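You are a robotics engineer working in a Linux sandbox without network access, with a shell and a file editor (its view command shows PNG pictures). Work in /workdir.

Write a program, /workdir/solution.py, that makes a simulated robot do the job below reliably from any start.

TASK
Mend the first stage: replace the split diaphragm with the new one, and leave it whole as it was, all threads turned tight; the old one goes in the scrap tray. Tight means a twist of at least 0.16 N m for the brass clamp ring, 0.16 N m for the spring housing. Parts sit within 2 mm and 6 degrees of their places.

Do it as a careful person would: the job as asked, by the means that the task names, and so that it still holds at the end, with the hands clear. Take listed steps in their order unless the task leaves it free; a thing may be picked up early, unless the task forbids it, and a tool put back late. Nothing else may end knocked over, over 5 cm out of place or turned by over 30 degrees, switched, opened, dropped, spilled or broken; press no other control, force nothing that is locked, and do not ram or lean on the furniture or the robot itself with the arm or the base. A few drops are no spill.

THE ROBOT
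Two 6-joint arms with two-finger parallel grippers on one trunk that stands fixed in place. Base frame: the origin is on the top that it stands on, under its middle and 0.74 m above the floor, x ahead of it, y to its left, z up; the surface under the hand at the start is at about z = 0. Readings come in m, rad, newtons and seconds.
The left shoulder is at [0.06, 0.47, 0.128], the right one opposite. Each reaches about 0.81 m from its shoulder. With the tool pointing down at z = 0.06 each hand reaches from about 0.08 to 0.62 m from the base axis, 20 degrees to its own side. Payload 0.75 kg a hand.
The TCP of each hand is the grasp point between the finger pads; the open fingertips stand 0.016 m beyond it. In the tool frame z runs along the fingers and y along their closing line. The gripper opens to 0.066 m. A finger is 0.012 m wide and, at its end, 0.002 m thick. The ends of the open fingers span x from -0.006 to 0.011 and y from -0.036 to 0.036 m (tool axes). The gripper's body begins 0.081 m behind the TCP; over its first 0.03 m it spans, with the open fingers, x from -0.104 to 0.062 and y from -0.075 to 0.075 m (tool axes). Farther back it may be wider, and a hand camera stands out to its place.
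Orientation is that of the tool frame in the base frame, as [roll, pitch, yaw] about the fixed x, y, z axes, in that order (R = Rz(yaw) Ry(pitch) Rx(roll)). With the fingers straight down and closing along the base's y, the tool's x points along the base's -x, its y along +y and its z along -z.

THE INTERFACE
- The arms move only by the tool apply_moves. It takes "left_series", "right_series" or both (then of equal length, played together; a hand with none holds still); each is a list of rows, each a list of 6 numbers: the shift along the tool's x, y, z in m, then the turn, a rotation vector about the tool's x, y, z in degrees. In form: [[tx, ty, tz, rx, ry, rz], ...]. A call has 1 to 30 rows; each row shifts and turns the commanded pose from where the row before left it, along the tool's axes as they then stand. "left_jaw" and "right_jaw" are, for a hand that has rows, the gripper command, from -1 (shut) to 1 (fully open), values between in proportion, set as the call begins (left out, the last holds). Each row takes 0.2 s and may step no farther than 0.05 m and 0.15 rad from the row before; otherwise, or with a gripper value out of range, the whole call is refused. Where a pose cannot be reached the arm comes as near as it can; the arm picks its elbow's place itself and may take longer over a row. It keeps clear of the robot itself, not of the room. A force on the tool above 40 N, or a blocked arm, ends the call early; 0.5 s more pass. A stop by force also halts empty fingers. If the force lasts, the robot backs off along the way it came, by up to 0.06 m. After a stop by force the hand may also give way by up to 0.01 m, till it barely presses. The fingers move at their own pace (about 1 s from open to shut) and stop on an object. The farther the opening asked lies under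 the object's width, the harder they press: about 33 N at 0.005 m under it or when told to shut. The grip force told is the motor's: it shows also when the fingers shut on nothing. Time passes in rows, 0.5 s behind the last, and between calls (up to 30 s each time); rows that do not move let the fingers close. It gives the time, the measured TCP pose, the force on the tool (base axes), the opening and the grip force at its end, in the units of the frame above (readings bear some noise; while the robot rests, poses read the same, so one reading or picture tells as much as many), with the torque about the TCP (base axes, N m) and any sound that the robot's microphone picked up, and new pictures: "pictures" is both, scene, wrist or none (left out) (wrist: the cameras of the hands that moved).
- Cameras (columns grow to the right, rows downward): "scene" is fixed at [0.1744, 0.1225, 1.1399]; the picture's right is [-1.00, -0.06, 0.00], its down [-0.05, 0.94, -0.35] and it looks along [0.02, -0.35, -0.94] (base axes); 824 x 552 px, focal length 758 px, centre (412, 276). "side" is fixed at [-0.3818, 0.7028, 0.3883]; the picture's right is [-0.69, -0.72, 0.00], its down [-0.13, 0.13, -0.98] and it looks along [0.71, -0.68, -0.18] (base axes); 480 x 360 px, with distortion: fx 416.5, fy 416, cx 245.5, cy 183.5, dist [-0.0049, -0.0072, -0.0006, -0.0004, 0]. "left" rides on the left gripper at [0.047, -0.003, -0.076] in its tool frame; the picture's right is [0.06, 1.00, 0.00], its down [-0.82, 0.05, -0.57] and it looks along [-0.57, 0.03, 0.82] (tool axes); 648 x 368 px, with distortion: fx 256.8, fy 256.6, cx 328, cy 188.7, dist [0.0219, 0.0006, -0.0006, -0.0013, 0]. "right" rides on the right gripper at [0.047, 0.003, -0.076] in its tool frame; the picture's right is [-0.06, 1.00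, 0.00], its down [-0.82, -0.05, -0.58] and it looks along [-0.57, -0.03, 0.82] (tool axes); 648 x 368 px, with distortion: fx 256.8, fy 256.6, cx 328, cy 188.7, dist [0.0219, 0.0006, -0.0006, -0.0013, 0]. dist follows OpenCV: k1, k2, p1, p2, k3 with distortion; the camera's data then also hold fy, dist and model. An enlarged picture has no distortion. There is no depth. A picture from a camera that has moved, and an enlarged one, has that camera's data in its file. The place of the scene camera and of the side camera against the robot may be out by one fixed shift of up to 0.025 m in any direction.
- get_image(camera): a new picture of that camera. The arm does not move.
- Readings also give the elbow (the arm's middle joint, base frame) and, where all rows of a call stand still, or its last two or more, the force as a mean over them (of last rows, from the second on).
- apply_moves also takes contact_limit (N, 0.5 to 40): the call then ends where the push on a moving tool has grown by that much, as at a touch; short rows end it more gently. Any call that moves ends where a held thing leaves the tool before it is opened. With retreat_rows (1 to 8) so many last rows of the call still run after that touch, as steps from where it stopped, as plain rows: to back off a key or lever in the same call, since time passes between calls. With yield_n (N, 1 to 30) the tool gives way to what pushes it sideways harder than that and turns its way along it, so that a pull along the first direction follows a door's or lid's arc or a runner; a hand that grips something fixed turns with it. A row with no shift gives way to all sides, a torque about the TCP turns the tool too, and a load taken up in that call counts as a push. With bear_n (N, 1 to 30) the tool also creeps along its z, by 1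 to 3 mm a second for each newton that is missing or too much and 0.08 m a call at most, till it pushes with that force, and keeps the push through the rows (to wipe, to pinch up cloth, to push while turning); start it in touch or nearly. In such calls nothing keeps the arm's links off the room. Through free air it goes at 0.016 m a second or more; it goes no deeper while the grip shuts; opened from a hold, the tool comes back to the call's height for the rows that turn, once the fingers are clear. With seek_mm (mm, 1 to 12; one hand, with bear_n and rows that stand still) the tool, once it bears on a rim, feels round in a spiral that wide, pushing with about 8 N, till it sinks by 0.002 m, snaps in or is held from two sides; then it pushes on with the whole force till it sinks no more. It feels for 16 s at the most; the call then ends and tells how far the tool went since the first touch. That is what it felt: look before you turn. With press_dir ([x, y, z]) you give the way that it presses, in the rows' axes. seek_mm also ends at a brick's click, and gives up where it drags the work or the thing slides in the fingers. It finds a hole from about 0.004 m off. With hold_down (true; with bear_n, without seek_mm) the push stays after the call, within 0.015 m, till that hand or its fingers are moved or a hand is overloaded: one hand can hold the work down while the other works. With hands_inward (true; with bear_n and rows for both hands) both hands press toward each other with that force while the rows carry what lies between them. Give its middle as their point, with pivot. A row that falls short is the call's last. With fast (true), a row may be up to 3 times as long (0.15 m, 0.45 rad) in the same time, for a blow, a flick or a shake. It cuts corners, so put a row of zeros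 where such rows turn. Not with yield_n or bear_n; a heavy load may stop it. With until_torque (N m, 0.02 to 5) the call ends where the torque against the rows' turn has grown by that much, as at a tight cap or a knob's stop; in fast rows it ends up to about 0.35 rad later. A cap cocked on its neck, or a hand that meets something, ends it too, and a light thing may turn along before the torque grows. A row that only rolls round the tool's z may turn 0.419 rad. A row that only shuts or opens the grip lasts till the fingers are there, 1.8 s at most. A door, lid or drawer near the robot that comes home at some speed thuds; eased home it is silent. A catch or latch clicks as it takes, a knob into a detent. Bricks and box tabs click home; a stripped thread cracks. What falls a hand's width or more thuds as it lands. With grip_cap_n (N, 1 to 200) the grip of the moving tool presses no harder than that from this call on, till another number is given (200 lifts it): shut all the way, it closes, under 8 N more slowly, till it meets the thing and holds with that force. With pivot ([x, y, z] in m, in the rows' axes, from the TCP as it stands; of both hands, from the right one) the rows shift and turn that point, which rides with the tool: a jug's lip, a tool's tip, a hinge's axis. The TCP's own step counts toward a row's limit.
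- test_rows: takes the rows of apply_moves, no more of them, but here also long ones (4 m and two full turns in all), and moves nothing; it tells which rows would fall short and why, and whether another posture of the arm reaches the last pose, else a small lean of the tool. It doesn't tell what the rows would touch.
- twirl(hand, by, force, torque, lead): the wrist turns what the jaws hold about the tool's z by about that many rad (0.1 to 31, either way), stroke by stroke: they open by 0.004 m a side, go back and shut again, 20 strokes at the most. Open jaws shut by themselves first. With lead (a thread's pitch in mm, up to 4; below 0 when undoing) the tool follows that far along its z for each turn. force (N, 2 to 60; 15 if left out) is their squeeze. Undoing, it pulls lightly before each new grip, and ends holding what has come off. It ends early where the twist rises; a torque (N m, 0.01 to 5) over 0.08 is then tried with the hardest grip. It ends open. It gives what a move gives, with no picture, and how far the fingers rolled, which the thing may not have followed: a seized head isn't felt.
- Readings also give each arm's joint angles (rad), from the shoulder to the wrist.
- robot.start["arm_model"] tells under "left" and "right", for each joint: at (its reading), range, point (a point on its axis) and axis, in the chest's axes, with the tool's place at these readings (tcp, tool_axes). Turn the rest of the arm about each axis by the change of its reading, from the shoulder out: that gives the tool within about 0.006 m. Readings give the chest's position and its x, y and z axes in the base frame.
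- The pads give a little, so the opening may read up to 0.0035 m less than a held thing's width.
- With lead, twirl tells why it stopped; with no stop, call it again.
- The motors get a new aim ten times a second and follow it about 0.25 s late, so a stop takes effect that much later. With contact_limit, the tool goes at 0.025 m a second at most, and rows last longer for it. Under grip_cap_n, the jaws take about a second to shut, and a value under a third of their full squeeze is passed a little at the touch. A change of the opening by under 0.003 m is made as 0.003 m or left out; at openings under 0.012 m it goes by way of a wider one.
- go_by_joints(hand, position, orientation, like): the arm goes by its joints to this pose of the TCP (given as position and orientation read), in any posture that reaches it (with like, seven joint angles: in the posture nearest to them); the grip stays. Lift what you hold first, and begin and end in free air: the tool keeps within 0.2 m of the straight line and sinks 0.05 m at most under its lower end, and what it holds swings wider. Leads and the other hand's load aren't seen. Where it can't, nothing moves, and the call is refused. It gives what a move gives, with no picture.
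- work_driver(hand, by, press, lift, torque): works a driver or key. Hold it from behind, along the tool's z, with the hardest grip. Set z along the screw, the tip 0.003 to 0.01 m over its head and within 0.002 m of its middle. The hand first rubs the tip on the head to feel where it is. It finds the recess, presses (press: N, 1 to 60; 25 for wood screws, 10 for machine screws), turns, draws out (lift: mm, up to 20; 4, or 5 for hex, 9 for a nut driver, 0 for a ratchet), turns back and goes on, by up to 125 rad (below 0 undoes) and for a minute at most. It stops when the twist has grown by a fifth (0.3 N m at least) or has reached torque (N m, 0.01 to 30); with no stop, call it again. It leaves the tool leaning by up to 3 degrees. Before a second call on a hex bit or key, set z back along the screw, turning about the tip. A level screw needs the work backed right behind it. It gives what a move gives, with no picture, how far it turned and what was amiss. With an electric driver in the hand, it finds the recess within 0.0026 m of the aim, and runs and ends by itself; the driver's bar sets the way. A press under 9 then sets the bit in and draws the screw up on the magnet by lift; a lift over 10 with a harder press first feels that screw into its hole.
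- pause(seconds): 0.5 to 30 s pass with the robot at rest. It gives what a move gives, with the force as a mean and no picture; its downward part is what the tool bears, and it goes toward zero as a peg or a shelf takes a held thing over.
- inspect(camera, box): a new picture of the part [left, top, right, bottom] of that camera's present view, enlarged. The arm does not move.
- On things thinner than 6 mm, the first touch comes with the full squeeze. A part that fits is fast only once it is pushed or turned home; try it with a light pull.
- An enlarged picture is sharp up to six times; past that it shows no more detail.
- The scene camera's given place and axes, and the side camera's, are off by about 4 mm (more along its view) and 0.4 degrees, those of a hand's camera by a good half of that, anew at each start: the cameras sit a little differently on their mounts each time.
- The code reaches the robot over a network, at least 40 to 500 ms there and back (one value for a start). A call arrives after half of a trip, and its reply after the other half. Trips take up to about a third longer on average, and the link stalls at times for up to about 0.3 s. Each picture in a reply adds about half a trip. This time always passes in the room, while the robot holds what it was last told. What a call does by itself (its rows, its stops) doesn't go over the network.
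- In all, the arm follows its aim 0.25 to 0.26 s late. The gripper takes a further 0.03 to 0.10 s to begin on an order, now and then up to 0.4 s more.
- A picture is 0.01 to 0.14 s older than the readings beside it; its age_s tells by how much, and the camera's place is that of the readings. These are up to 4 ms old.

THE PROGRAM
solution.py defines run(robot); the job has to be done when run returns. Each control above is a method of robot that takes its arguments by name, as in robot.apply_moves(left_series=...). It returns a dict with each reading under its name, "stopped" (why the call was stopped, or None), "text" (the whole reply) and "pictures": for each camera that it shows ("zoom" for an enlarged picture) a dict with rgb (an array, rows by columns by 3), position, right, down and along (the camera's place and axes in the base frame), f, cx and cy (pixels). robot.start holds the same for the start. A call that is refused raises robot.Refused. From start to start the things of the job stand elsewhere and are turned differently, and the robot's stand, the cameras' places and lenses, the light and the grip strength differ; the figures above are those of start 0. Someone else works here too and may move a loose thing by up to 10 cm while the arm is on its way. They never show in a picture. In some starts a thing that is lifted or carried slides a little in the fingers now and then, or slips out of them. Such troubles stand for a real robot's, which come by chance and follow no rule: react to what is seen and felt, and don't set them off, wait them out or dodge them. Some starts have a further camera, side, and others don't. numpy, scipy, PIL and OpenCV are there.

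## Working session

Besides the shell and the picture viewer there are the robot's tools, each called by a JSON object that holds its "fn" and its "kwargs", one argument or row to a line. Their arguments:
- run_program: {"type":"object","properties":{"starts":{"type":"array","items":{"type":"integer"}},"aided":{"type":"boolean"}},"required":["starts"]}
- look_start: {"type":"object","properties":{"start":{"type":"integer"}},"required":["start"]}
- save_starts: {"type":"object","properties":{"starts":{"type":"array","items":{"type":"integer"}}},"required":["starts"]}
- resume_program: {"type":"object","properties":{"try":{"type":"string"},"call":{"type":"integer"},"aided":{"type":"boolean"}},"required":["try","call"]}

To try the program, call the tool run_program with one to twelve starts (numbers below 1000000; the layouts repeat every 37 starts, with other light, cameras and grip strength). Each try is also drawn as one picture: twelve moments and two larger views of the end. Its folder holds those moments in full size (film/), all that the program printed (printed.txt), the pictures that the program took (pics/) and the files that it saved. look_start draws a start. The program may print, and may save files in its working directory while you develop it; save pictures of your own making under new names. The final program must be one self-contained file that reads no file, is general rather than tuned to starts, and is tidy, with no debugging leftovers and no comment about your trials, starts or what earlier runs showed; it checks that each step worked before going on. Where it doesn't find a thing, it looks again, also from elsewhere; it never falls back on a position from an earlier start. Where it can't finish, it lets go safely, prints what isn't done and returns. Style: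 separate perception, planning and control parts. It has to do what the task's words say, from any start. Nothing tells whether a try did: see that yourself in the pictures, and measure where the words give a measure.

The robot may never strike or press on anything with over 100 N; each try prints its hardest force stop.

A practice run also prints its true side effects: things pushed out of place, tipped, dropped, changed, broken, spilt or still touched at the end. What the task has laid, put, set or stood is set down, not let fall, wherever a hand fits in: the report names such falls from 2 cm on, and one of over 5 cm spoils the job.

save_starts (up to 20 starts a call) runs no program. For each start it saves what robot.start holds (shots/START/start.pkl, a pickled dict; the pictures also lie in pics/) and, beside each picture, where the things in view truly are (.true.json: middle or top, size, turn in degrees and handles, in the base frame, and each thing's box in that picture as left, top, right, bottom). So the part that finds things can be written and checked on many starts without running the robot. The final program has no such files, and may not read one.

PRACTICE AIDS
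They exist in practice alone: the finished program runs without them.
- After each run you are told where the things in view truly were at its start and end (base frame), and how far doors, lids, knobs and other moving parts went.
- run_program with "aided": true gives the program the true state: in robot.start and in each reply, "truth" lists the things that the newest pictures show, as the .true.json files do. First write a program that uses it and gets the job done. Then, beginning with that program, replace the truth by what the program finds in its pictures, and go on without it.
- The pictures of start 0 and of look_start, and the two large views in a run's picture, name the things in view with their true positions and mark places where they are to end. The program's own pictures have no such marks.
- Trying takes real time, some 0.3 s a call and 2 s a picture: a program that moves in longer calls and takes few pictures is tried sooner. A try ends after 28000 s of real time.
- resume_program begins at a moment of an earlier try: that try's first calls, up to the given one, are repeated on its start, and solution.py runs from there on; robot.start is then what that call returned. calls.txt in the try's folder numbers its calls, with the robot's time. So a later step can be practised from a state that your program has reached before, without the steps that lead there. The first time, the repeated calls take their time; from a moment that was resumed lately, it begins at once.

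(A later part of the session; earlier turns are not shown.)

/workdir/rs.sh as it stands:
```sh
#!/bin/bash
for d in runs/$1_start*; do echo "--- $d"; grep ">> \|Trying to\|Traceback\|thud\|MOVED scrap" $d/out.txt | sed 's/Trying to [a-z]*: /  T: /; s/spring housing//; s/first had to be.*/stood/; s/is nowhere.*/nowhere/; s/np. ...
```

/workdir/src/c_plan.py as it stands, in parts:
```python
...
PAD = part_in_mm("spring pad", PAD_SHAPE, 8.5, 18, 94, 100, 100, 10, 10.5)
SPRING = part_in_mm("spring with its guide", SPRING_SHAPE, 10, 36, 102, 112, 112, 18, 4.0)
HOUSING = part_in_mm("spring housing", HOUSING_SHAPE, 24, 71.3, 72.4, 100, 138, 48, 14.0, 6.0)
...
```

{"fn": "run_program", "kwargs": {
  "starts": [27,111,113,115,122,128],
  "aided": true
}}

```text
start 27: the program ran to its end; ended at 977 s after 756 calls; force stops 0; side effects: none; picture: runs/053_start27/film.png
truly, at the start (base frame, m): first stage body middle [0.267, -0.33, 0.045], turned -97.0 degrees; new diaphragm middle [0.275, -0.491, 0.023], turned -123.0 degrees; spring housing middle [0.267, -0.33, 0.108], turned -97.0 degrees; reducer scrap top [0.303, -0.131, 0.004], turned -84.0 degrees; first stage leaflet middle [0.509, -0.264, 0.133], turned -96.0 degrees; orange towel middle [0.247, 0.31, 0.019], its own corners [[0.218, 0.262, 0.003], [0.162, 0.346, 0.003], [0.197, 0.359, 0.04], [0.371, 0.226, 0.003]], 36% lying open; new part board middle [0.272, -0.489, 0.009], turned -123.0 degrees; scrap tray middle [0.303, -0.131, 0.011], turned -84.0 degrees
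truly, at the end (base frame, m): first stage body middle [0.266, -0.329, 0.045], turned -96.0 degrees; new diaphragm middle [0.275, -0.491, 0.023], turned -123.0 degrees; white thrust ring middle [0.142, -0.2, 0.004], turned -56.0 degrees; black spring pad middle [0.192, -0.157, 0.009], turned -65.0 degrees; main spring middle [0.123, -0.259, 0.014], turned -48.0 degrees; red spring guide middle [0.123, -0.259, 0.03], turned -47.0 degrees; brass clamp ring middle [0.172, -0.096, 0.009], turned -152.0 degrees; spring housing middle [0.24, -0.04, 0.036], turned -165.0 degrees; split diaphragm middle [0.265, -0.33, 0.091], turned -95.0 degrees; reducer scrap top [0.303, -0.131, 0.004], turned -84.0 degrees; scrap tray middle [0.303, -0.131, 0.011], turned -84.0 degrees; new part board middle [0.272, -0.489, 0.009], turned -123.0 degrees; orange towel middle [0.247, 0.31, 0.019], its own corners [[0.218, 0.262, 0.003], [0.162, 0.346, 0.003], [0.197, 0.359, 0.04], [0.371, 0.226, 0.003]], 36% lying open; first stage leaflet middle [0.509, -0.264, 0.133], turned -96.0 degrees

start 111: the program ran to its end; ended at 455 s after 403 calls; force stops 0; side effects: reducer pad is still touched; picture: runs/053_start111/film.png
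truly, at the start (base frame, m): first stage body middle [0.273, -0.318, 0.045], turned -115.0 degrees; new diaphragm middle [0.281, -0.492, 0.023], turned -112.0 degrees; spring housing middle [0.273, -0.318, 0.108], turned -115.0 degrees; reducer scrap top [0.303, -0.118, 0.004], turned -102.0 degrees; first stage leaflet middle [0.485, -0.27, 0.133], turned -87.0 degrees; new part board middle [0.278, -0.49, 0.009], turned -112.0 degrees; orange towel middle [0.248, 0.31, 0.019], its own corners [[0.218, 0.262, 0.003], [0.162, 0.346, 0.003], [0.197, 0.359, 0.04], [0.371, 0.225, 0.003]], 36% lying open; scrap tray middle [0.303, -0.118, 0.011], turned -102.0 degrees
truly, at the end (base frame, m): first stage body middle [0.273, -0.318, 0.045], turned -115.0 degrees; new diaphragm middle [0.281, -0.492, 0.023], turned -112.0 degrees; white thrust ring middle [0.047, -0.251, 0.004], turned -77.0 degrees; black spring pad middle [0.067, -0.164, 0.122], turned -80.0 degrees; brass clamp ring middle [0.175, -0.143, 0.009], turned -174.0 degrees; spring housing middle [0.185, -0.076, 0.036], turned 161.0 degrees; split diaphragm middle [0.272, -0.318, 0.091], turned -115.0 degrees; reducer scrap top [0.303, -0.118, 0.004], turned -102.0 degrees; scrap tray middle [0.303, -0.118, 0.011], turned -102.0 degrees; orange towel middle [0.248, 0.31, 0.019], its own corners [[0.218, 0.262, 0.003], [0.162, 0.346, 0.003], [0.197, 0.359, 0.04], [0.371, 0.225, 0.003]], 36% lying open; new part board middle [0.278, -0.49, 0.009], turned -112.0 degrees; first stage leaflet middle [0.485, -0.27, 0.133], turned -87.0 degrees

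start 113: the program ran to its end; ended at 398 s after 392 calls; force stops 0; side effects: none; picture: runs/053_start113/film.png
truly, at the start (base frame, m): first stage body middle [0.275, -0.31, 0.045], turned -82.0 degrees; new diaphragm middle [0.3, -0.526, 0.023], turned -57.0 degrees; spring housing middle [0.275, -0.31, 0.108], turned -82.0 degrees; reducer scrap top [0.311, -0.132, 0.004], turned -91.0 degrees; first stage leaflet middle [0.505, -0.304, 0.133], turned -98.0 degrees; new part board middle [0.296, -0.528, 0.009], turned -57.0 degrees; orange towel middle [0.247, 0.31, 0.019], its own corners [[0.218, 0.262, 0.003], [0.162, 0.346, 0.003], [0.197, 0.359, 0.04], [0.371, 0.226, 0.003]], 36% lying open; scrap tray middle [0.311, -0.132, 0.011], turned -91.0 degrees
truly, at the end (base frame, m): first stage body middle [0.27, -0.309, 0.045], turned -78.0 degrees; new diaphragm middle [0.3, -0.526, 0.023], turned -57.0 degrees; white thrust ring middle [0.135, -0.189, 0.004], turned -40.0 degrees; black spring pad middle [0.159, -0.157, 0.009], turned -21.0 degrees; main spring middle [0.124, -0.259, 0.014], turned 100.0 degrees; red spring guide middle [0.124, -0.258, 0.03], turned 99.0 degrees; brass clamp ring middle [0.175, -0.109, 0.009], turned -133.0 degrees; spring housing middle [0.226, -0.05, 0.036], turned -178.0 degrees; split diaphragm middle [0.27, -0.309, 0.091], turned -78.0 degrees; reducer scrap top [0.311, -0.132, 0.004], turned -91.0 degrees; scrap tray middle [0.311, -0.132, 0.011], turned -91.0 degrees; orange towel middle [0.247, 0.31, 0.019], its own corners [[0.218, 0.262, 0.003], [0.162, 0.346, 0.003], [0.197, 0.359, 0.04], [0.371, 0.226, 0.003]], 36% lying open; first stage leaflet middle [0.505, -0.304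, 0.133], turned -98.0 degrees; new part board middle [0.296, -0.528, 0.009], turned -57.0 degrees

start 115: the program ran to its end; ended at 396 s after 453 calls; force stops 0; side effects: none; picture: runs/053_start115/film.png
truly, at the start (base frame, m): first stage body middle [0.268, -0.306, 0.045], turned -88.0 degrees; new diaphragm middle [0.316, -0.535, 0.023], turned -112.0 degrees; spring housing middle [0.268, -0.306, 0.108], turned -88.0 degrees; reducer scrap top [0.315, -0.132, 0.004], turned -84.0 degrees; first stage leaflet middle [0.512, -0.342, 0.133], turned -83.0 degrees; new part board middle [0.313, -0.533, 0.009], turned -112.0 degrees; orange towel middle [0.248, 0.31, 0.019], its own corners [[0.218, 0.262, 0.003], [0.162, 0.346, 0.003], [0.197, 0.359, 0.04], [0.371, 0.225, 0.003]], 36% lying open; scrap tray middle [0.315, -0.132, 0.011], turned -84.0 degrees
truly, at the end (base frame, m): first stage body middle [0.268, -0.306, 0.045], turned -88.0 degrees; new diaphragm middle [0.316, -0.535, 0.023], turned -112.0 degrees; white thrust ring middle [0.125, -0.176, 0.004], turned 14.0 degrees; black spring pad middle [0.186, -0.143, 0.009], turned -56.0 degrees; main spring middle [0.05, -0.234, 0.014], turned -48.0 degrees; red spring guide middle [0.051, -0.234, 0.03], turned -48.0 degrees; brass clamp ring middle [0.186, -0.093, 0.009], turned -146.0 degrees; spring housing middle [0.262, -0.04, 0.036], turned -155.0 degrees; split diaphragm middle [0.268, -0.306, 0.091], turned -88.0 degrees; reducer scrap top [0.315, -0.132, 0.004], turned -84.0 degrees; scrap tray middle [0.315, -0.132, 0.011], turned -84.0 degrees; orange towel middle [0.248, 0.31, 0.019], its own corners [[0.218, 0.262, 0.003], [0.162, 0.346, 0.003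], [0.197, 0.359, 0.04], [0.371, 0.225, 0.003]], 36% lying open; first stage leaflet middle [0.512, -0.342, 0.133], turned -83.0 degrees

start 122: the program ran to its end; ended at 378 s after 326 calls; force stops 0; side effects: reducer thrust is still touched; picture: runs/053_start122/film.png
truly, at the start (base frame, m): first stage body middle [0.265, -0.334, 0.045], turned -99.0 degrees; new diaphragm middle [0.295, -0.504, 0.023], turned -87.0 degrees; spring housing middle [0.265, -0.334, 0.108], turned -99.0 degrees; reducer scrap top [0.304, -0.104, 0.004], turned -90.0 degrees; first stage leaflet middle [0.479, -0.359, 0.133], turned -88.0 degrees; new part board middle [0.291, -0.504, 0.009], turned -87.0 degrees; orange towel middle [0.247, 0.31, 0.019], its own corners [[0.218, 0.262, 0.003], [0.162, 0.346, 0.003], [0.197, 0.359, 0.04], [0.371, 0.226, 0.003]], 36% lying open; scrap tray middle [0.304, -0.104, 0.011], turned -90.0 degrees
truly, at the end (base frame, m): first stage body middle [0.264, -0.333, 0.045], turned -98.0 degrees; new diaphragm middle [0.295, -0.504, 0.023], turned -87.0 degrees; white thrust ring middle [0.052, -0.192, 0.006], turned -39.0 degrees; black spring pad middle [0.185, -0.167, 0.009], turned -64.0 degrees; brass clamp ring middle [0.165, -0.104, 0.009], turned -149.0 degrees; spring housing middle [0.205, -0.046, 0.036], turned -178.0 degrees; split diaphragm middle [0.264, -0.334, 0.091], turned -98.0 degrees; reducer scrap top [0.304, -0.104, 0.004], turned -90.0 degrees; scrap tray middle [0.304, -0.104, 0.011], turned -90.0 degrees; orange towel middle [0.247, 0.31, 0.019], its own corners [[0.218, 0.262, 0.003], [0.162, 0.346, 0.003], [0.197, 0.359, 0.04], [0.371, 0.226, 0.003]], 36% lying open;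 new part board middle [0.291, -0.504, 0.009], turned -87.0 degrees

start 128: the program ran to its end; ended at 707 s after 690 calls; force stops 0; side effects: none; picture: runs/053_start128/film.png
truly, at the start (base frame, m): first stage body middle [0.264, -0.313, 0.045], turned -109.0 degrees; new diaphragm middle [0.264, -0.519, 0.023], turned -115.0 degrees; spring housing middle [0.264, -0.313, 0.108], turned -109.0 degrees; reducer scrap top [0.308, -0.137, 0.004], turned -93.0 degrees; first stage leaflet middle [0.484, -0.399, 0.133], turned -87.0 degrees; new part board middle [0.26, -0.517, 0.009], turned -115.0 degrees; orange towel middle [0.248, 0.31, 0.019], its own corners [[0.218, 0.262, 0.003], [0.162, 0.346, 0.003], [0.197, 0.359, 0.04], [0.371, 0.225, 0.003]], 36% lying open; scrap tray middle [0.308, -0.137, 0.011], turned -93.0 degrees
truly, at the end (base frame, m): first stage body middle [0.264, -0.313, 0.045], turned -109.0 degrees; new diaphragm middle [0.264, -0.519, 0.023], turned -115.0 degrees; white thrust ring middle [0.188, -0.204, 0.004], turned -70.0 degrees; black spring pad middle [0.141, -0.181, 0.009], turned -64.0 degrees; main spring middle [0.027, -0.276, 0.014], turned -85.0 degrees; red spring guide middle [0.027, -0.276, 0.03], turned -87.0 degrees; brass clamp ring middle [0.171, -0.14, 0.009], turned -168.0 degrees; spring housing middle [0.203, -0.083, 0.036], turned 160.0 degrees; split diaphragm middle [0.265, -0.314, 0.091], turned -108.0 degrees; reducer scrap top [0.308, -0.137, 0.004], turned -93.0 degrees; new part board middle [0.26, -0.517, 0.009], turned -115.0 degrees; first stage leaflet middle [0.484, -0.399, 0.133], turned -87.0 degrees; orange towel middle [0.248, 0.31, 0.019], its own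 corners [[0.218, 0.262, 0.003], [0.162, 0.346, 0.003], [0.197, 0.359, 0.04], [0.371, 0.225, 0.003]], 36% lying open; scrap tray middle [0.308, -0.137, 0.011], turned -93.0 degrees
```

```bash
cd /workdir; for d in runs/053_*; do echo "--- $d"; grep -E ">> |Trying to|Traceback|thud|!!" $d/out.txt | sed 's/np.float64//g; s/\(\.[0-9][0-9][0-9]\)[0-9]*/\1/g; s/Trying to shoved: /   T: /; s/first had to be stood where.*/restood/; s/spring with its guide/spring/' | uniq -c | cut -c5-200; done
```

```text
--- runs/053_start111
  1 >> shove spring [ 0.061 -0.214  0.   ] ((2.166), (-0.45, 0.0)) ((2.481), (-0.45, 0.0))
  1    T: it restood
  1 >> 257 [([0.063, -0.212, 0.014], 0), ([0.063, -0.212, 0.03], 0)] -> True 116 [([0.122, -0.275, 0.014], 0), ([0.122, -0.274, 0.03], 0)]
  1 >> shove spring pad [ 0.067 -0.162  0.   ] ((2.149), (-0.45, 0.0)) ((2.171), (-0.45, 0.0))
  1 >> harness the arm stopped: out of reach
--- runs/053_start113
  1 >> shove spring [ 0.073 -0.323  0.   ] ((3.882), (-0.7, 0.0)) ((1.542), (-0.7, 0.0))
  1    T: the thrust ring first had to be stood out of the way.
  1    T: it restood
  1 >> 213 [([0.067, -0.322, 0.014], 0), ([0.067, -0.322, 0.03], 0)] -> True 90 [([0.124, -0.259, 0.014], 0), ([0.124, -0.258, 0.03], 0)]
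  1 >> unreachable spring pad [ 0.189 -0.076  0.   ]
  1 >> shove spring pad [ 0.16 -0.23  0.  ] ((1.474), (0.45, 0.0)) ((-0.003), (0.45, 0.0))
  1 >> harness the fingers did not close on it as they should
--- runs/053_start115
  1 >> shove spring [ 0.053 -0.24   0.   ] ((2.502), (-0.45, 0.0)) ((2.485), (-0.45, 0.0))
  1    T: it is nowhere to be found within reach.
  1    T: the fingers did not close on it as they should.
  1    T: it is nowhere to be found within reach.
  1 >> 288 [([0.05, -0.234, 0.014], 0), ([0.051, -0.234, 0.03], 0)] -> False 163 [([0.05, -0.234, 0.014], 0), ([0.051, -0.234, 0.03], 0)]
--- runs/053_start122
  1 >> shove spring [ 0.122 -0.346  0.   ] ((1.109), (0.45, 0.0)) ((1.256), (0.45, 0.0))
  1    T: it restood
  1 >> 208 [([0.121, -0.343, 0.014], 0), ([0.121, -0.343, 0.03], 0)] -> True 53 [([0.117, -0.279, 0.014], 0), ([0.117, -0.278, 0.03], 0)]
  1 >> shove thrust ring [ 0.056 -0.193  0.   ] ((2.186), (-0.45, 0.0)) ((1.860), (-0.45, 0.0))
  1 >> harness the arm stopped: out of reach
  2 Traceback (most recent call last):
  1     except Trouble as t: print('>> harness',t); job.recover(); return
--- runs/053_start128
  1 >> shove spring [ 0.1  -0.33  0.  ] ((1.292), (0.45, 0.0)) ((1.274), (0.45, 0.0))
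  1    T: it restood
  1 >> 209 [([0.091, -0.33, 0.014], 0), ([0.091, -0.33, 0.03], 0)] -> True 54 [([0.112, -0.271, 0.014], 0), ([0.112, -0.271, 0.03], 0)]
  1 >> shove spring pad [ 0.074 -0.146  0.   ] ((2.126), (-0.45, 0.0)) ((2.164), (-0.45, 0.0))
  1    T: it restood
  1 >> 291 [([0.065, -0.144, 0.009], 0)] -> True 56 [([0.141, -0.181, 0.009], 0)]
  1 >> shove clamp ring [ 0.094 -0.128  0.   ] ((-0.627), (0.25, 0.0)) ((0.921), (0.25, 0.0))
  1    T: it restood
  1 >> 442 [([0.084, -0.128, 0.009], 0)] -> True 62 [([0.171, -0.14, 0.009], 0)]
  1 >> shove spring [ 0.036 -0.275  0.   ] ((0.493), (0.45, 0.0)) ((0.673), (0.45, 0.0))
  3    T: it is nowhere to be found within reach.
  1 >> 586 [([0.027, -0.276, 0.014], 0), ([0.027, -0.276, 0.03], 0)] -> False 102 [([0.027, -0.276, 0.014], 0), ([0.027, -0.276, 0.03], 0)]
--- runs/053_start27
  1 >> shove spring [ 0.111 -0.344  0.   ] ((1.188), (0.7, 0.0)) ((1.286), (0.7, 0.0))
  1    T: it restood
  1 >> 209 [([0.111, -0.344, 0.014], 0), ([0.112, -0.344, 0.03], 0)] -> True 54 [([0.122, -0.259, 0.014], 0), ([0.122, -0.259, 0.03], 0)]
  1 >> shove thrust ring [ 0.066 -0.215  0.   ] ((3.048), (-0.45, 0.0)) ((3.071), (-0.45, 0.0))
  1    T: it restood
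  1 >> 476 [([0.065, -0.213, 0.004], 0)] -> True 103 [([0.142, -0.2, 0.004], 0)]
  1 >> shove clamp ring [ 0.112 -0.083  0.   ] ((-0.661), (0.45, 0.0)) ((-1.120), (0.45, 0.0))
  1    T: it restood
  1 >> 608 [([0.114, -0.08, 0.009], 0)] -> True 64 [([0.172, -0.096, 0.009], 0)]
  1 >> shove spring [ 0.107 -0.345  0.   ] ((1.211), (0.7, 0.0)) ((1.294), (0.7, 0.0))
  1    T: it restood
  1 >> 700 [([0.107, -0.347, 0.014], 0), ([0.107, -0.347, 0.03], 0)] -> True 54 [([0.123, -0.259, 0.014], 0), ([0.123, -0.259, 0.03], 0)]
```

```bash
cd /workdir && ls && cat final.sh mk.sh && diff -r src src_v8 | head -300
```

```text
a1.py
a2.py
a3.py
a4.py
audit.py
dev2.py
devlib.py
drift.py
ds.sh
e1.py
e10.py
e11.py
e2.py
e20.py
e21.py
e22.py
e23.py
e24.py
e25.py
e26.py
e27.py
e28.py
e29.py
e3.py
e30.py
e31.py
e32.py
e33.py
e34.py
e4.py
e5.py
e6.py
e7.py
e8.py
e9.py
ev.py
fails.sh
fin.py
final.sh
fitstat.py
hy.py
ins.py
lag.py
last.sh
mk.sh
mont.py
moved.py
o.sh
off.py
pics
plot.py
rs.sh
runs
sd.py
shapes0.py
shots
solution.py
src
src_v1
src_v2
src_v3
src_v4
src_v5
src_v6
src_v7
src_v8
start0
sub.py
t1.py
t10.py
t11.py
t12.py
t13.py
t14.py
t15.py
t16.py
t17.py
t18.py
t19.py
t2.py
t20.py
t21.py
t22.py
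t23.py
t24.py
t25.py
t26.py
t27.py
t28.py
t29.py
t3.py
t30.py
t31.py
t32.py
t4.py
t5.py
t6.py
t7.py
t8.py
t9.py
vis.py
#!/bin/bash
cat src/[a-e]_*.py > solution.py; awk 'length>120 {print FNR": "length}' solution.py; python3 -c "import solution"; rm -rf __pycache__; wc -l solution.py
#!/bin/bash
# mk.sh eNN.py [runs/xxx/state_NNN.pkl]
cat src/[a-e]_*.py src/z_dev.py $1 > solution.py
if [ -n "$2" ]; then python3 -c "
import base64,zlib,sys
print('STATE=%r'%base64.b64encode(zlib.compress(open('$2','rb').read())).decode())" >> solution.py; fi
python3 -c "import ast;ast.parse(open('solution.py').read())"
diff -r src/c_plan.py src_v8/c_plan.py
154,155c154,155
<     def obstacles(self, *but):
<         """What stands up from the table: the first stage, the robot itself and all loose parts but these."""
---
>     def obstacles(self, but):
>         """What stands up from the table: the first stage, the robot itself and all loose parts but one."""
159c159
<                    for part, place in self.places.items() if part not in but])
---
>                    for part, place in self.places.items() if part is not but])
172c172
<     def holds_for(self, part, form, place, tilt, without=None):
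---
>     def holds_for(self, part, form, place, tilt):
176,177c176
<         best lean toward its top, so that coming upright helps to raise the part.  One of
<         the other parts may be left out of the reckoning.
---
>         best lean toward its top, so that coming upright helps to raise the part.
187,188c186,187
<         hand, standing, free = hand_points(form.width), self.obstacles(part, without), []
<         for margin, obstacles in ((3 * MM, standing + [Obstacle(self.holder, *FITTINGS)]), (-4 * MM, standing)):
---
>         hand, fittings = hand_points(form.width), [Obstacle(self.holder, *FITTINGS)]
>         for margin, obstacles in ((3 * MM, self.obstacles(part) + fittings), (-4 * MM, self.obstacles(part))):
191,193c190,191
<                 if hold not in free and np.all(points[:, 2] > self.ground(points, obstacles, margin) - 1.5 * MM):
<                     free.append(hold)
<         return free
---
>                 if np.all(points[:, 2] > self.ground(points, obstacles, margin) - 1.5 * MM):
>                     yield hold
195,196c193,194
<     def parking_spots(self, part, away_from=None):
<         """Spots where a part can stand and be taken again: first those nearest the holder, or farthest from a place.
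---
>     def parking_spots(self, part):
>         """Spots where a part can stand and be taken again, nearest to the holder first.
205c203
<         grid.sort(key=lambda spot: norm(spot[:2] - self.holder[:2]) if away_from is None else -norm(spot - away_from))
---
>         grid.sort(key=lambda place: norm(place[:2] - self.holder[:2]))
diff -r src/d_ctl.py src_v8/d_ctl.py
179,182c179
<         """Take a point of the tool along straight lines through the places.
< 
<         For a large turn the wrist rolls first, unless that would tip what the leaning hand holds.
<         """
---
>         """Take a point of the tool along straight lines through the places."""
186c183
<         if abs(yaw - self.yaw) > 0.5 and (self.lean == UPRIGHT or not self.gripped):
---
>         if abs(yaw - self.yaw) > 0.5:
diff -r src/e_job.py src_v8/e_job.py
107c107
<     def choose_spot(self, part, away_from=None):
---
>     def choose_spot(self, part):
110c110
<         for spot in bench.parking_spots(part, away_from):
---
>         for spot in bench.parking_spots(part):
164c164
<         bench = self.bench
---
>         arm, bench = self.arm, self.bench
174c174,175
<             hold = self.first_in_reach(form, place, bench.holds_for(part, form, place, tilt))
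---
>             holds = bench.holds_for(part, form, place, tilt)
>             hold = next((hold for hold in holds if arm.can_reach(place + form.hold * UP, *hold)), None)
181,182d181
<             elif place is not bench.places.get(part):
<                 self.make_room(part, form, place, tilt)
185,200d183
<     def first_in_reach(self, form, place, holds):
<         return next((hold for hold in holds if self.arm.can_reach(place + form.hold * UP, *hold)), None)
< 
<     def make_room(self, part, form, place, tilt):
<         """If another part keeps the hand from this one, stand that as far off as may be."""
<         bench = self.bench
<         in_vain = bench.holds_for(part, form, place, tilt)
<         for other in [other for other in UPPER_PARTS if other is not part and other in bench.places]:
<             gained = [hold for hold in bench.holds_for(part, form, place, tilt, other) if hold not in in_vain]
<             if self.first_in_reach(form, place, gained):
<                 bench.places[part], stands = place, bench.places[other]
<                 if self.first_in_reach(other, stands, bench.holds_for(other, other, stands, LEVEL)):
<                     self.choose_spot(other, away_from=place)
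<                     self.take_off(other)
<                     raise Trouble(f"the {other.name} first had to be stood out of the way")
< 
266,268c249
<             if form is part:
<                 self.park_at_a_slant()
<             else:
---
>             if form is not part:
270c251
<                 self.put_away()
---
>             self.put_away()
296,309d276
<     def park_at_a_slant(self):
<         """Where there is room for it, the hand keeps the lean with which it took the part, so that this stays level."""
<         arm, bench, part = self.arm, self.bench, self.held
<         self.rise()
<         spot = self.spot_for(part)
<         holds = [hold for hold in bench.holds_for(part, part, spot, LEVEL) if hold[1] == arm.lean]
<         hold = self.first_in_reach(part, spot, sorted(holds, key=lambda hold: abs(hold[0] - arm.yaw)))
<         if not hold:
<             return self.put_away()
<         self.go_over(spot + HEIGHT_DOUBT * UP, self.point, hold[0])
<         arm.press(spot - HEIGHT_DOUBT * UP, self.point, LOOSELY)
<         bench.places[part] = spot
<         self.let_go()
< 
427,430c394
<     def fetch(self, part):
<         """Get a part into the hand, which may still hold it, or another one, from the last attempt."""
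<         if self.held not in (None, part):
<             self.park()
---
>     def take_off(self, part):
433,435d396
< 
<     def take_off(self, part):
<         self.fetch(part)
440c401,402
<         self.fetch(part)
---
>         if not self.held:
>             self.pick(part)
449c411,412
<         self.fetch(part)
---
>         if not self.held:
>             self.pick(part)
466d428
<         bench.spots.pop(part, None)
```

```bash
cd /workdir && cp -r src src_v9 && cat src/e_job.py
```

```text
# =============================================================================
# The job
# =============================================================================

TRIES = 6                       # for each step
SURE = 0.45                     # share of a part's edges that have to be seen
HEIGHT_DOUBT = 6.5 * MM         # how far the table may be from where it is reckoned
TWIST = 0.35                    # N m beyond the wrist's friction: the thread is then at its stop
WRIST_STIFFNESS = 10.0          # N m / rad
SETBACKS = Trouble, ValueError  # the latter comes from a fit that has nothing to go by
TCP = np.zeros(3)


class Job:
    """The steps of the repair, each of which checks its own outcome and can be tried anew."""

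    def __init__(self, robot):
        self.arm = Arm(robot)
        self.bench = Bench(self.arm.chain.points[0])
        self.held = self.point = None   # the part in the hand, and its underside's middle in the tool frame

    # ---- looking for things ----

    def look_round(self, near, reach=None):
        """Pictures of the table round a place, each with the point that it is aimed at."""
        for place, lean, aim in lookouts(near):
            self.go_over(place, TCP, 0.0, lean=lean)
            yield self.arm.look(aim + lattice(reach, reach) * [0.6, 1.0, 1.0] if reach else None), aim

    def survey(self):
        """Find the holder and the tray, learn the arm's errors on the way and choose where to park the parts."""
        arm, bench, rig = self.arm, self.bench, self.arm.rig
        rig.errors = np.zeros(13)
        for view, aim in self.look_round(np.r_[bench.shoulder + [0.19, 0.14], 0.0]):
            bench.holder = spot_plate(view, aim, 0.2)
            if bench.holder is not None:
                break
        else:
            raise Trouble("the first stage is not to be seen")
        bench.holder, _ = calibrate(rig, bench.holder, [view], spans=(0.08, 0.05, 0.03, 0.015))
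        views = [arm.look(bench.holder_outline())]
        bench.holder, share = calibrate(rig, bench.holder, views)
        for yaw, back, height in ((-1.7, 0.10, 0.2), (1.7, 0.04, 0.2), (0.0, 0.025, 0.175)):
            if share < 0.35:
                raise Trouble("the pictures of the holder do not agree")
            arm.travel(at_height(bench.holder, height) - back * about_z(yaw)[:, 0], yaw, UPRIGHT)
            views.append(arm.look(bench.holder_outline()))
            bench.holder, share = calibrate(rig, bench.holder, views, spans=(0.06, 0.03, 0.015, 0.008))
        arm.travel([at_height(bench.holder[:2] + [-0.03, 0.05], 0.185), [0.21, bench.holder[1] + 0.2, 0.17]],
                   0.0, (0.3, 0.0))
        fingers = arm.look(arm.where() + np.array([[10, -40, 16], [-4, 40, 16]]) * MM @ arm.axes.T)
        bench.holder, share = calibrate(rig, bench.holder, views, fingers, spans=(0.03, 0.015, 0.008))
        if share < 0.7:
            raise Trouble("the pictures of the holder do not agree")
        self.find_tray()
        for order in (PARKING_ORDER, PARKING_ORDER[::-1]):
            bench.spots = {OLD_DIAPHRAGM: bench.spots[OLD_DIAPHRAGM]}
            if all(self.choose_spot(part) for part in order):
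                return
        raise Trouble("there is no room to put the parts down")

    def find_tray(self):
        """Find the tray and a spot in it, a little short of its middle so that the hand keeps off what is behind."""
        bench = self.bench
        for view, aim in self.look_round(bench.holder + [0.0, 0.2, 0.0] if bench.tray is None else bench.tray):
            tray = spot_tray(view, aim, 0.15)
            if tray is not None:
                bench.tray = tray
                bench.spots[OLD_DIAPHRAGM] = at_height(tray, TRAY_FLOOR) - [0.01, 0.0, 0.0]
                return
        raise Trouble("the scrap tray is not to be seen")

    def check_holder(self):
        """Make sure of the holder's place from over it; if it has gone, find it before starting anew."""
        bench = self.bench
        holder, count = follow_holder(self.arm.look(bench.holder_outline()), bench.holder)
        if count >= 25:
            bench.holder = holder
            return
        for view, aim in self.look_round(bench.holder):
            holder = spot_plate(view, aim, 0.15)
            if holder is not None:
                bench.holder = follow_holder(view, holder)[0]
                break
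        raise Trouble("the holder was not where it had been")

    def search(self, part):
        """How a loose part seems to be, as (form, place, tilt), beginning with where it was last."""
        bench = self.bench
        last = bench.places.get(part)
        if last is not None:
            yield part, last, LEVEL
            with suppress(Trouble):
                self.find_tray()
        for view, aim in self.look_round(bench.holder - [0.0, 0.17, 0.0] if last is None else last, 0.13):
            if part is NEW_DIAPHRAGM:
                places = [spot_blue_disc(view, at_height(aim, z), 0.15) for z in (BOARD_TOP, 0.0)]
            else:
                places = spot_standing(view, part.shape, bench.standing_places(part, aim, 0.13))
            lying = self.sight_lying_housing(view, aim) if part is HOUSING else []
            standing = [self.sight(part, place) for place in places if place is not None]
            yield from ((LYING_HOUSING, found.place, found.tilt) for found in lying)
            yield from ((part, found.place, LEVEL) for found in standing if found)

    def choose_spot(self, part, away_from=None):
        """Settle where a part is to be put down; tells whether there is such a spot."""
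        bench = self.bench
        for spot in bench.parking_spots(part, away_from):
            if self.arm.can_reach(spot + part.hold * UP, bench.usual_yaw(spot), margin=8 * MM):
                bench.spots[part] = spot
                return True
        return False

    def spot_for(self, part):
        if part not in self.bench.spots:
            self.find_tray()
        if part not in self.bench.spots and not self.choose_spot(part):
            raise Trouble("there is no room to put it down")
        return self.bench.spots[part]

    # ---- measuring from close by ----

    def sight(self, part, place, **doubts):
        """The part as it is seen near a place, or None."""
        found = fit_shape(self.arm.look(part.outline(place)), part.shape, place, **doubts)
        return found if found.share > SURE else None

    def sight_lying_housing(self, view, aim):
        """Look closely at each patch in a view that could be the housing on its side."""
        fits = [fit_best(self.arm.look(LYING_HOUSING.outline(guesses[0][0])), LYING_SHAPE, guesses,
                         reach=10 * MM, doubt=0.9 * MM, sway=0.05)
                for guesses in spot_lying_housing(view, aim, 0.15)
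                if guesses[0][0][1] > self.bench.holder[1] - BESIDE]
        return [found for found in fits if found.share > 0.8 * SURE]

    def sight_on_body(self, part, **doubts):
        """The uppermost part on the body as it is seen, where it should be or stuck a little higher, or None."""
        bench = self.bench
        self.check_holder()
        others = [(BODY_SHAPE, at_height(bench.axis, 0.0))]
        others += [(other.shape, at_height(bench.axis, other.seat)) for other in bench.stack[:-1]]
        place = at_height(bench.axis, bench.height_of(part))
        return (self.sight(part, place, others=others, **doubts)
                or self.sight(part, place + 5 * MM * UP, others=others, doubt=2.5 * MM, sway=0.15))

    def sight_in_hand(self):
        """See how the part hangs in the fingers; returns the hand's lean that would set it upright."""
        arm, part = self.arm, self.held
        place, closing = arm.where(self.point), arm.axes[:2, 1]
        guesses = [(place + higher * UP, arm.tilt + slant * closing)
                   for higher in (1.5 * MM, -6 * MM) for slant in (0.0, -0.14, 0.14)]
        found = fit_best(arm.look(part.outline(place)), part.shape, guesses, doubt=2.5 * MM, sway=0.06)
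        if found.share < SURE:
            self.put_away()
            raise Trouble("it was not to be made out between the fingers")
        self.point = arm.in_tool(found.place)
        slant = (found.tilt - arm.tilt) @ closing
        return (-slant, 0.0) if abs(slant) > 0.035 else UPRIGHT

    def locate(self, part):
        """Bring the open hand over a part, wherever that is, and return its form and its exact place."""
        bench = self.bench
        if part in bench.stack:
            self.hover(part, at_height(bench.axis, bench.top - part.height + 3 * MM), bench.usual_yaw(bench.axis))
            found = self.sight_on_body(part)
            if found:
                height = bench.height_of(part)
                return part, found.place if found.place[2] > height + 1.5 * MM else at_height(found.place, height)
            bench.stack.remove(part)
            bench.places[part] = at_height(bench.axis, 0.0)
        for form, place, tilt in self.search(part):
            hold = self.first_in_reach(form, place, bench.holds_for(part, form, place, tilt))
            if hold:
                self.hover(form, place, *hold)
                found = self.sight(form, place, reach=8 * MM, tilt=tilt, sway=0.01 if form is part else 0.06)
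                if found:
                    bench.places[part] = found.place
                    return form, found.place
            elif place is not bench.places.get(part):
                self.make_room(part, form, place, tilt)
        raise Trouble("it is nowhere to be found within reach")

    def first_in_reach(self, form, place, holds):
        return next((hold for hold in holds if self.arm.can_reach(place + form.hold * UP, *hold)), None)

    def make_room(self, part, form, place, tilt):
        """If another part keeps the hand from this one, stand that as far off as may be."""
        bench = self.bench
        in_vain = bench.holds_for(part, form, place, tilt)
        for other in [other for other in UPPER_PARTS if other is not part and other in bench.places]:
            gained = [hold for hold in bench.holds_for(part, form, place, tilt, other) if hold not in in_vain]
            if self.first_in_reach(form, place, gained):
                bench.places[part], stands = place, bench.places[other]
                if self.first_in_reach(other, stands, bench.holds_for(other, other, stands, LEVEL)):
                    self.choose_spot(other, away_from=place)
                    self.take_off(other)
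                    raise Trouble(f"the {other.name} first had to be stood out of the way")

    # ---- handling ----

    def go_over(self, place, point, yaw, **options):
        """Carry a point of the tool high over everything, then down to the place."""
        arm = self.arm
        high = (self.bench.top if self.held else HOUSING_TOP) + 20 * MM + max(FINGERTIP - point[2], 0.0)
        now = arm.where(point)
        if norm(now[:2] - place[:2]) < 0.03 and abs(yaw - arm.yaw) < 0.3:
            return arm.travel(place, yaw, point=point, **options)
        if now[2] < high - 5 * MM:
            arm.travel(at_height(now, high), point=point, rest=0)
        arm.travel([at_height(place, max(high, place[2])), place], yaw, point=point, **options)

    def hover(self, part, place, yaw, lean=UPRIGHT):
        """Open fingers just over a part."""
        self.go_over(place + (part.height + 12 * MM) * UP, part.tips, yaw, lean=lean,
                     opening=FULL_OPENING, grip_cap_n=part.squeeze)

    def grip(self, part, place, again=False):
        """Close the fingers on a part; again tells that they are round it already."""
        arm, goal = self.arm, place + part.hold * UP
        fixed = part in self.bench.stack and not again
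        leeway = np.array([0.7 * MM if part.thread else 1.2 * MM, 0.7 * MM if fixed else 1.2 * MM,
                           max(1.5 * MM if again else 1.0 * MM, part.hold / 6)])
        for attempt in range(3):
            if attempt or not again:
                arm.travel(goal + 8 * MM * UP, point=part.tips, pace=0.02, opening=part.width + 14 * MM)
            if arm.approach(goal, part.tips, leeway):
                break
        else:
            raise Trouble("the hand does not come to rest where it should")
        point = arm.in_tool(place) * [1.0, 0.0, 1.0]
        if part.thread:
            arm.relax(opening=0.0)
        arm.shut(part.width)
        self.held, self.point = part, point

    def let_go(self):
        """Leave the part where it is, and the open fingers over it."""
        arm, part = self.arm, self.held
        arm.relax()
        arm.set_jaws(part.width + 14 * MM)
        self.held = None
        arm.lift(part.height - part.hold + 12 * MM)
        arm.set_jaws(FULL_OPENING)

    def pick(self, part):
        """Take a part from the body or the table.  One that can only be had at a slant is first stood elsewhere."""
        arm, bench = self.arm, self.bench
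        form, place = self.locate(part)
        self.grip(form, place)
        self.held, on_body = part, part in bench.stack
        if on_body and part.thread:
            self.unscrew()
        if on_body:
            bench.stack.remove(part)
            bench.undone = 0.0
        bench.places.pop(part, None)
        start = arm.where(self.point)
        arm.lift(12 * MM, pace=0.004)
        if on_body:
            arm.travel(at_height(start, part.below + 15 * MM), point=self.point, pace=0.015)
        elif form is part and arm.lean == UPRIGHT:
            bench.spots.setdefault(part, place)
        else:
            if form is part:
                self.park_at_a_slant()
            else:
                self.swing_upright(form)
                self.put_away()
            raise Trouble("it first had to be stood where the upright hand can take it")

    def swing_upright(self, form):
        """Raise a lying part by its neck until it hangs, then hold it fast."""
        self.arm.lift(self.held.height - 22 * MM, pace=0.005)
        self.arm.set_jaws(0.0, grip_cap_n=self.held.squeeze)
        self.arm.shut(form.width)

    def set_down(self, place):
        """Lower the held part until it stands, let go and see that it has stayed."""
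        arm, bench, part = self.arm, self.bench, self.held
        self.go_over(place + 25 * MM * UP, self.point, bench.usual_yaw(place), lean=UPRIGHT)
        arm.travel(place + HEIGHT_DOUBT * UP, lean=self.sight_in_hand(), point=self.point, pace=0.01)
        touches = arm.press(at_height(arm.where(self.point), place[2] - HEIGHT_DOUBT), self.point, LOOSELY)
        if not touches or arm.where(self.point)[2] > place[2] + HEIGHT_DOUBT:
            bench.spots.pop(part, None)
            raise Trouble("it does not come to stand where it was to")
        bench.places[part] = arm.where(self.point)
        self.let_go()
        if not self.sight(part, bench.places[part]):
            raise Trouble("it has not stayed where it was put")

    def park(self):
        self.set_down(self.spot_for(self.held))

    def park_at_a_slant(self):
        """Where there is room for it, the hand keeps the lean with which it took the part, so that this stays level."""
        arm, bench, part = self.arm, self.bench, self.held
        self.rise()
        spot = self.spot_for(part)
        holds = [hold for hold in bench.holds_for(part, part, spot, LEVEL) if hold[1] == arm.lean]
        hold = self.first_in_reach(part, spot, sorted(holds, key=lambda hold: abs(hold[0] - arm.yaw)))
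        if not hold:
            return self.put_away()
        self.go_over(spot + HEIGHT_DOUBT * UP, self.point, hold[0])
        arm.press(spot - HEIGHT_DOUBT * UP, self.point, LOOSELY)
        bench.places[part] = spot
        self.let_go()

    # ---- the threads ----

    def turn_part(self, angle, **options):
        """Turn the held part along its thread; tells whether the twist has stopped it."""
        before = self.arm.roll_angle
        stopped = self.arm.roll(angle, -LEAD * angle, **options)
        self.bench.undone -= self.arm.roll_angle - before
        return stopped

    def regrip(self, roll_angle):
        """Let go of the threaded part, turn the wrist back and take the part anew."""
        arm, part = self.arm, self.held
        place = at_height(arm.where(self.point), self.bench.height_of(part))
        arm.relax(opening=part.width + 12 * MM)
        self.held = None
        arm.roll(roll_angle - arm.roll_angle)
        if norm(arm.tilt) > 0.018:
            arm.travel([place + (part.hold + over) * UP for over in (7 * MM, 4 * MM)], lean=UPRIGHT, point=part.tips)
        found = self.sight(part, place, reach=3 * MM) or self.sight(part, place, doubt=2 * MM)
        if not found:
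            raise Trouble("it is not to be seen on its thread")
        self.grip(part, found.place, again=True)

    def comes_off(self):
        """Try the held part with a light pull."""
        arm = self.arm
        before = arm.where(self.point)[2]
        arm.lift(3 * MM, free=False, rest=2)
        if arm.where(self.point)[2] - before > 2.4 * MM:
            return True
        arm.lift(before - arm.where(self.point)[2], free=False)
        return False

    def unscrew(self):
        """Turn the held part stroke by stroke until it comes off.  A tight one is first broken loose slowly."""
        bench, part = self.bench, self.held
        if bench.undone >= part.full_turn and self.comes_off():
            return
        if bench.undone < 1.0:
            self.turn_part(-0.3, pace=0.06)
        for _ in range(9):
            self.turn_part(-ROLL_LIMIT - self.arm.roll_angle, until_torque=0.3)
            if bench.undone > part.full_turn + 0.3 and self.comes_off():
                return
            self.regrip(ROLL_LIMIT)
        raise Trouble("it does not come off its thread")

    def screw(self):
        """Run the part down its thread under a light push, more slowly near the end, and tighten it."""
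        arm, bench = self.arm, self.bench
        bench.undone, idle = self.held.full_turn, []
        for _ in range(24):
            if arm.roll_angle > ROLL_LIMIT - 0.1:
                self.regrip(-ROLL_LIMIT)
                arm.lift(-1 * MM, free=False, rest=0)
            pace = 0.2 if bench.undone > 8.0 else 0.1
            stopped = self.turn_part(min(ROLL_LIMIT - arm.roll_angle, 29 * pace), pace=pace, until_torque=0.15)
            friction = np.median(idle) if idle else 0.1
            if (stopped or arm.twist > friction + 0.12) and self.tighten(friction):
                if bench.undone > 3.0:
                    raise Trouble("it sticks on its thread")
                bench.undone = 0.0
                print(f"The {self.held.name} is tight, at a twist of {arm.twist - friction:.2f} N m.")
                return
            if bench.undone < -10.0:
                break
            idle += [] if stopped else [arm.twist]
        bench.undone = self.held.full_turn
        raise Trouble("it does not get tight")

    def tighten(self, friction):
        """Turn on in small steps up to the thread's stop; returns False if the twist does not keep up."""
        arm, twist = self.arm, 0.0
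        for count in range(30):
            if arm.roll_angle > ROLL_LIMIT:
                self.regrip(0.0)
            self.turn_part((TWIST + 0.2 - np.clip(twist, 0.0, TWIST)) / WRIST_STIFFNESS)
            twist = arm.twist - friction
            if twist > TWIST or (count > 4 and twist < 0.05):
                break
        return twist > TWIST

    # ---- putting a part in ----

    def lower_in(self):
        """Lower the held part into its place.  If it catches, aim anew, then press firmly, then try a little aside."""
        arm, bench, part = self.arm, self.bench, self.held
        yaw = bench.usual_yaw(bench.axis)
        for inward in (0.3 * MM, 1.0 * MM, -0.6 * MM):
            self.go_over(at_height(bench.axis, part.below + 20 * MM), self.point, yaw, lean=UPRIGHT)
            self.check_holder()
            lean = self.sight_in_hand()
            if part.thread and (lean != UPRIGHT or abs(self.point[0] - part.tips[0]) > 2 * MM):
                self.park()
                raise Trouble("it does not hang true enough in the fingers for its thread")
            aim = bench.axis + inward * arm.axes[:2, 0]
            if lean != UPRIGHT or part.below > part.entry + 10 * MM:
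                arm.travel([at_height(aim, part.below + 15 * MM), at_height(aim, part.entry + 15 * MM)],
                           lean=lean, point=self.point, pace=0.02)
            arm.approach(at_height(aim, part.entry + 3 * MM), self.point, np.array([0.45, 0.45, 2.5]) * MM)
            for firmly in (False, False, True):
                arm.press(at_height(aim, part.seat - 3 * MM), self.point, firmly=firmly)
                if arm.where(self.point)[2] < part.seat + part.thread + 1.5 * MM:
                    return
                arm.ease_over(aim, self.point)
            arm.lift(part.below + 5 * MM - arm.where(self.point)[2], pace=0.006)
        raise Trouble("it does not go down to its seat")

    def seated(self, part):
        """How far a part that sits level on its seat is off the body's axis."""
        found = self.sight_on_body(part, doubt=1.5 * MM, sway=0.05)
        if not found or abs(found.place[2] - part.seat) > 1.6 * MM or norm(found.tilt) > 0.07:
            raise Trouble("it does not sit as it should")
        return found.place[:2] - self.bench.axis

    # ---- the steps ----

    def fetch(self, part):
        """Get a part into the hand, which may still hold it, or another one, from the last attempt."""
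        if self.held not in (None, part):
            self.park()
        if not self.held:
            self.pick(part)

    def take_off(self, part):
        self.fetch(part)
        self.park()

    def scrap(self, part):
        bench = self.bench
        self.fetch(part)
        self.find_tray()
        self.park()
        self.find_tray()
        if not within(bench.places[part], bench.tray, TRAY_HALF - part.radius):
            raise Trouble("it is not in the tray")

    def put_on(self, part):
        bench = self.bench
        self.fetch(part)
        self.lower_in()
        bench.stack.append(part)
        if part.thread:
            self.screw()
        else:
            self.arm.ease_over(bench.axis, self.point)
        self.let_go()
        offset = self.seated(part)
        for _ in range(2):
            if not part.thread and norm(offset) > 1.1 * MM:
                self.grip(part, at_height(bench.axis + offset, part.seat))
                self.arm.ease_over(bench.axis, self.point)
                self.let_go()
                offset = self.seated(part)
        if norm(offset) > 1.9 * MM:
            raise Trouble("it sits off the middle")
        bench.spots.pop(part, None)

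    def steps(self):
        """What is to be done, in its order: (words, action)."""
        return ([("find the first stage and the scrap tray", self.survey)]
                + [(f"take off the {part.name}", partial(self.take_off, part)) for part in UPPER_PARTS[::-1]]
                + [("put the split diaphragm in the scrap tray", partial(self.scrap, OLD_DIAPHRAGM))]
                + [(f"fit the {part.name}", partial(self.put_on, part)) for part in [NEW_DIAPHRAGM] + UPPER_PARTS])

    # ---- when something goes wrong ----

    def attempt(self, words, action):
        """Do one step, trying anew from wherever a trouble has left things; tells whether it worked."""
        for _ in range(TRIES):
            try:
                action()
                return True
            except SETBACKS as trouble:
                print(f"Trying to {words}: {trouble}.")
                with suppress(*SETBACKS):
                    self.recover()
        return False

    def recover(self):
        """Free the hand and raise it.  It keeps hold of a part that it carries."""
        arm, bench, part = self.arm, self.bench, self.held
        loose = part and part not in bench.stack
        if loose and not arm.gripped and arm.opening > 3 * MM:
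            with suppress(Trouble):
                self.put_away()
        if loose and arm.opening < 3 * MM:
            if norm(arm.where()[:2] - bench.axis) < 20 * MM:
                bench.stack.append(part)
                bench.undone = part.full_turn
            else:
                bench.places[part] = at_height(arm.where(self.point), 0.0)
            self.held = None
        if self.held in bench.stack or not self.held:
            self.held = None
            arm.relax(opening=arm.opening + 14 * MM)
        self.rise()

    def rise(self, over=0.05):
        arm = self.arm
        arm.relax()
        arm.lift(max(self.bench.top + over - arm.where()[2], 0.0))

    def put_away(self):
        """Feel the way down to a free spot with a part that may hang anyhow, and leave it there."""
        arm, bench, part = self.arm, self.bench, self.held
        self.rise()
        spot, longest = self.spot_for(part), part.tips + part.height * UP
        arm.travel([at_height(spot, bench.top + 20 * MM), spot + 10 * MM * UP], bench.usual_yaw(spot), UPRIGHT, longest)
        arm.press(spot + 2 * MM * UP, part.tips, LOOSELY)
        bench.places[part] = spot
        self.let_go()

    def withdraw(self):
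        """End with the hand empty and clear of everything."""
        if self.held:
            self.put_away()
        self.rise(0.11)


def run(robot):
    job = Job(robot)
    steps = job.steps()
    while steps and job.attempt(*steps[0]):
        steps.pop(0)
    job.attempt("draw the hand back", job.withdraw)
    print("Not done: " + "; ".join(words for words, _ in steps) + "." if steps else "The first stage is mended.")
```

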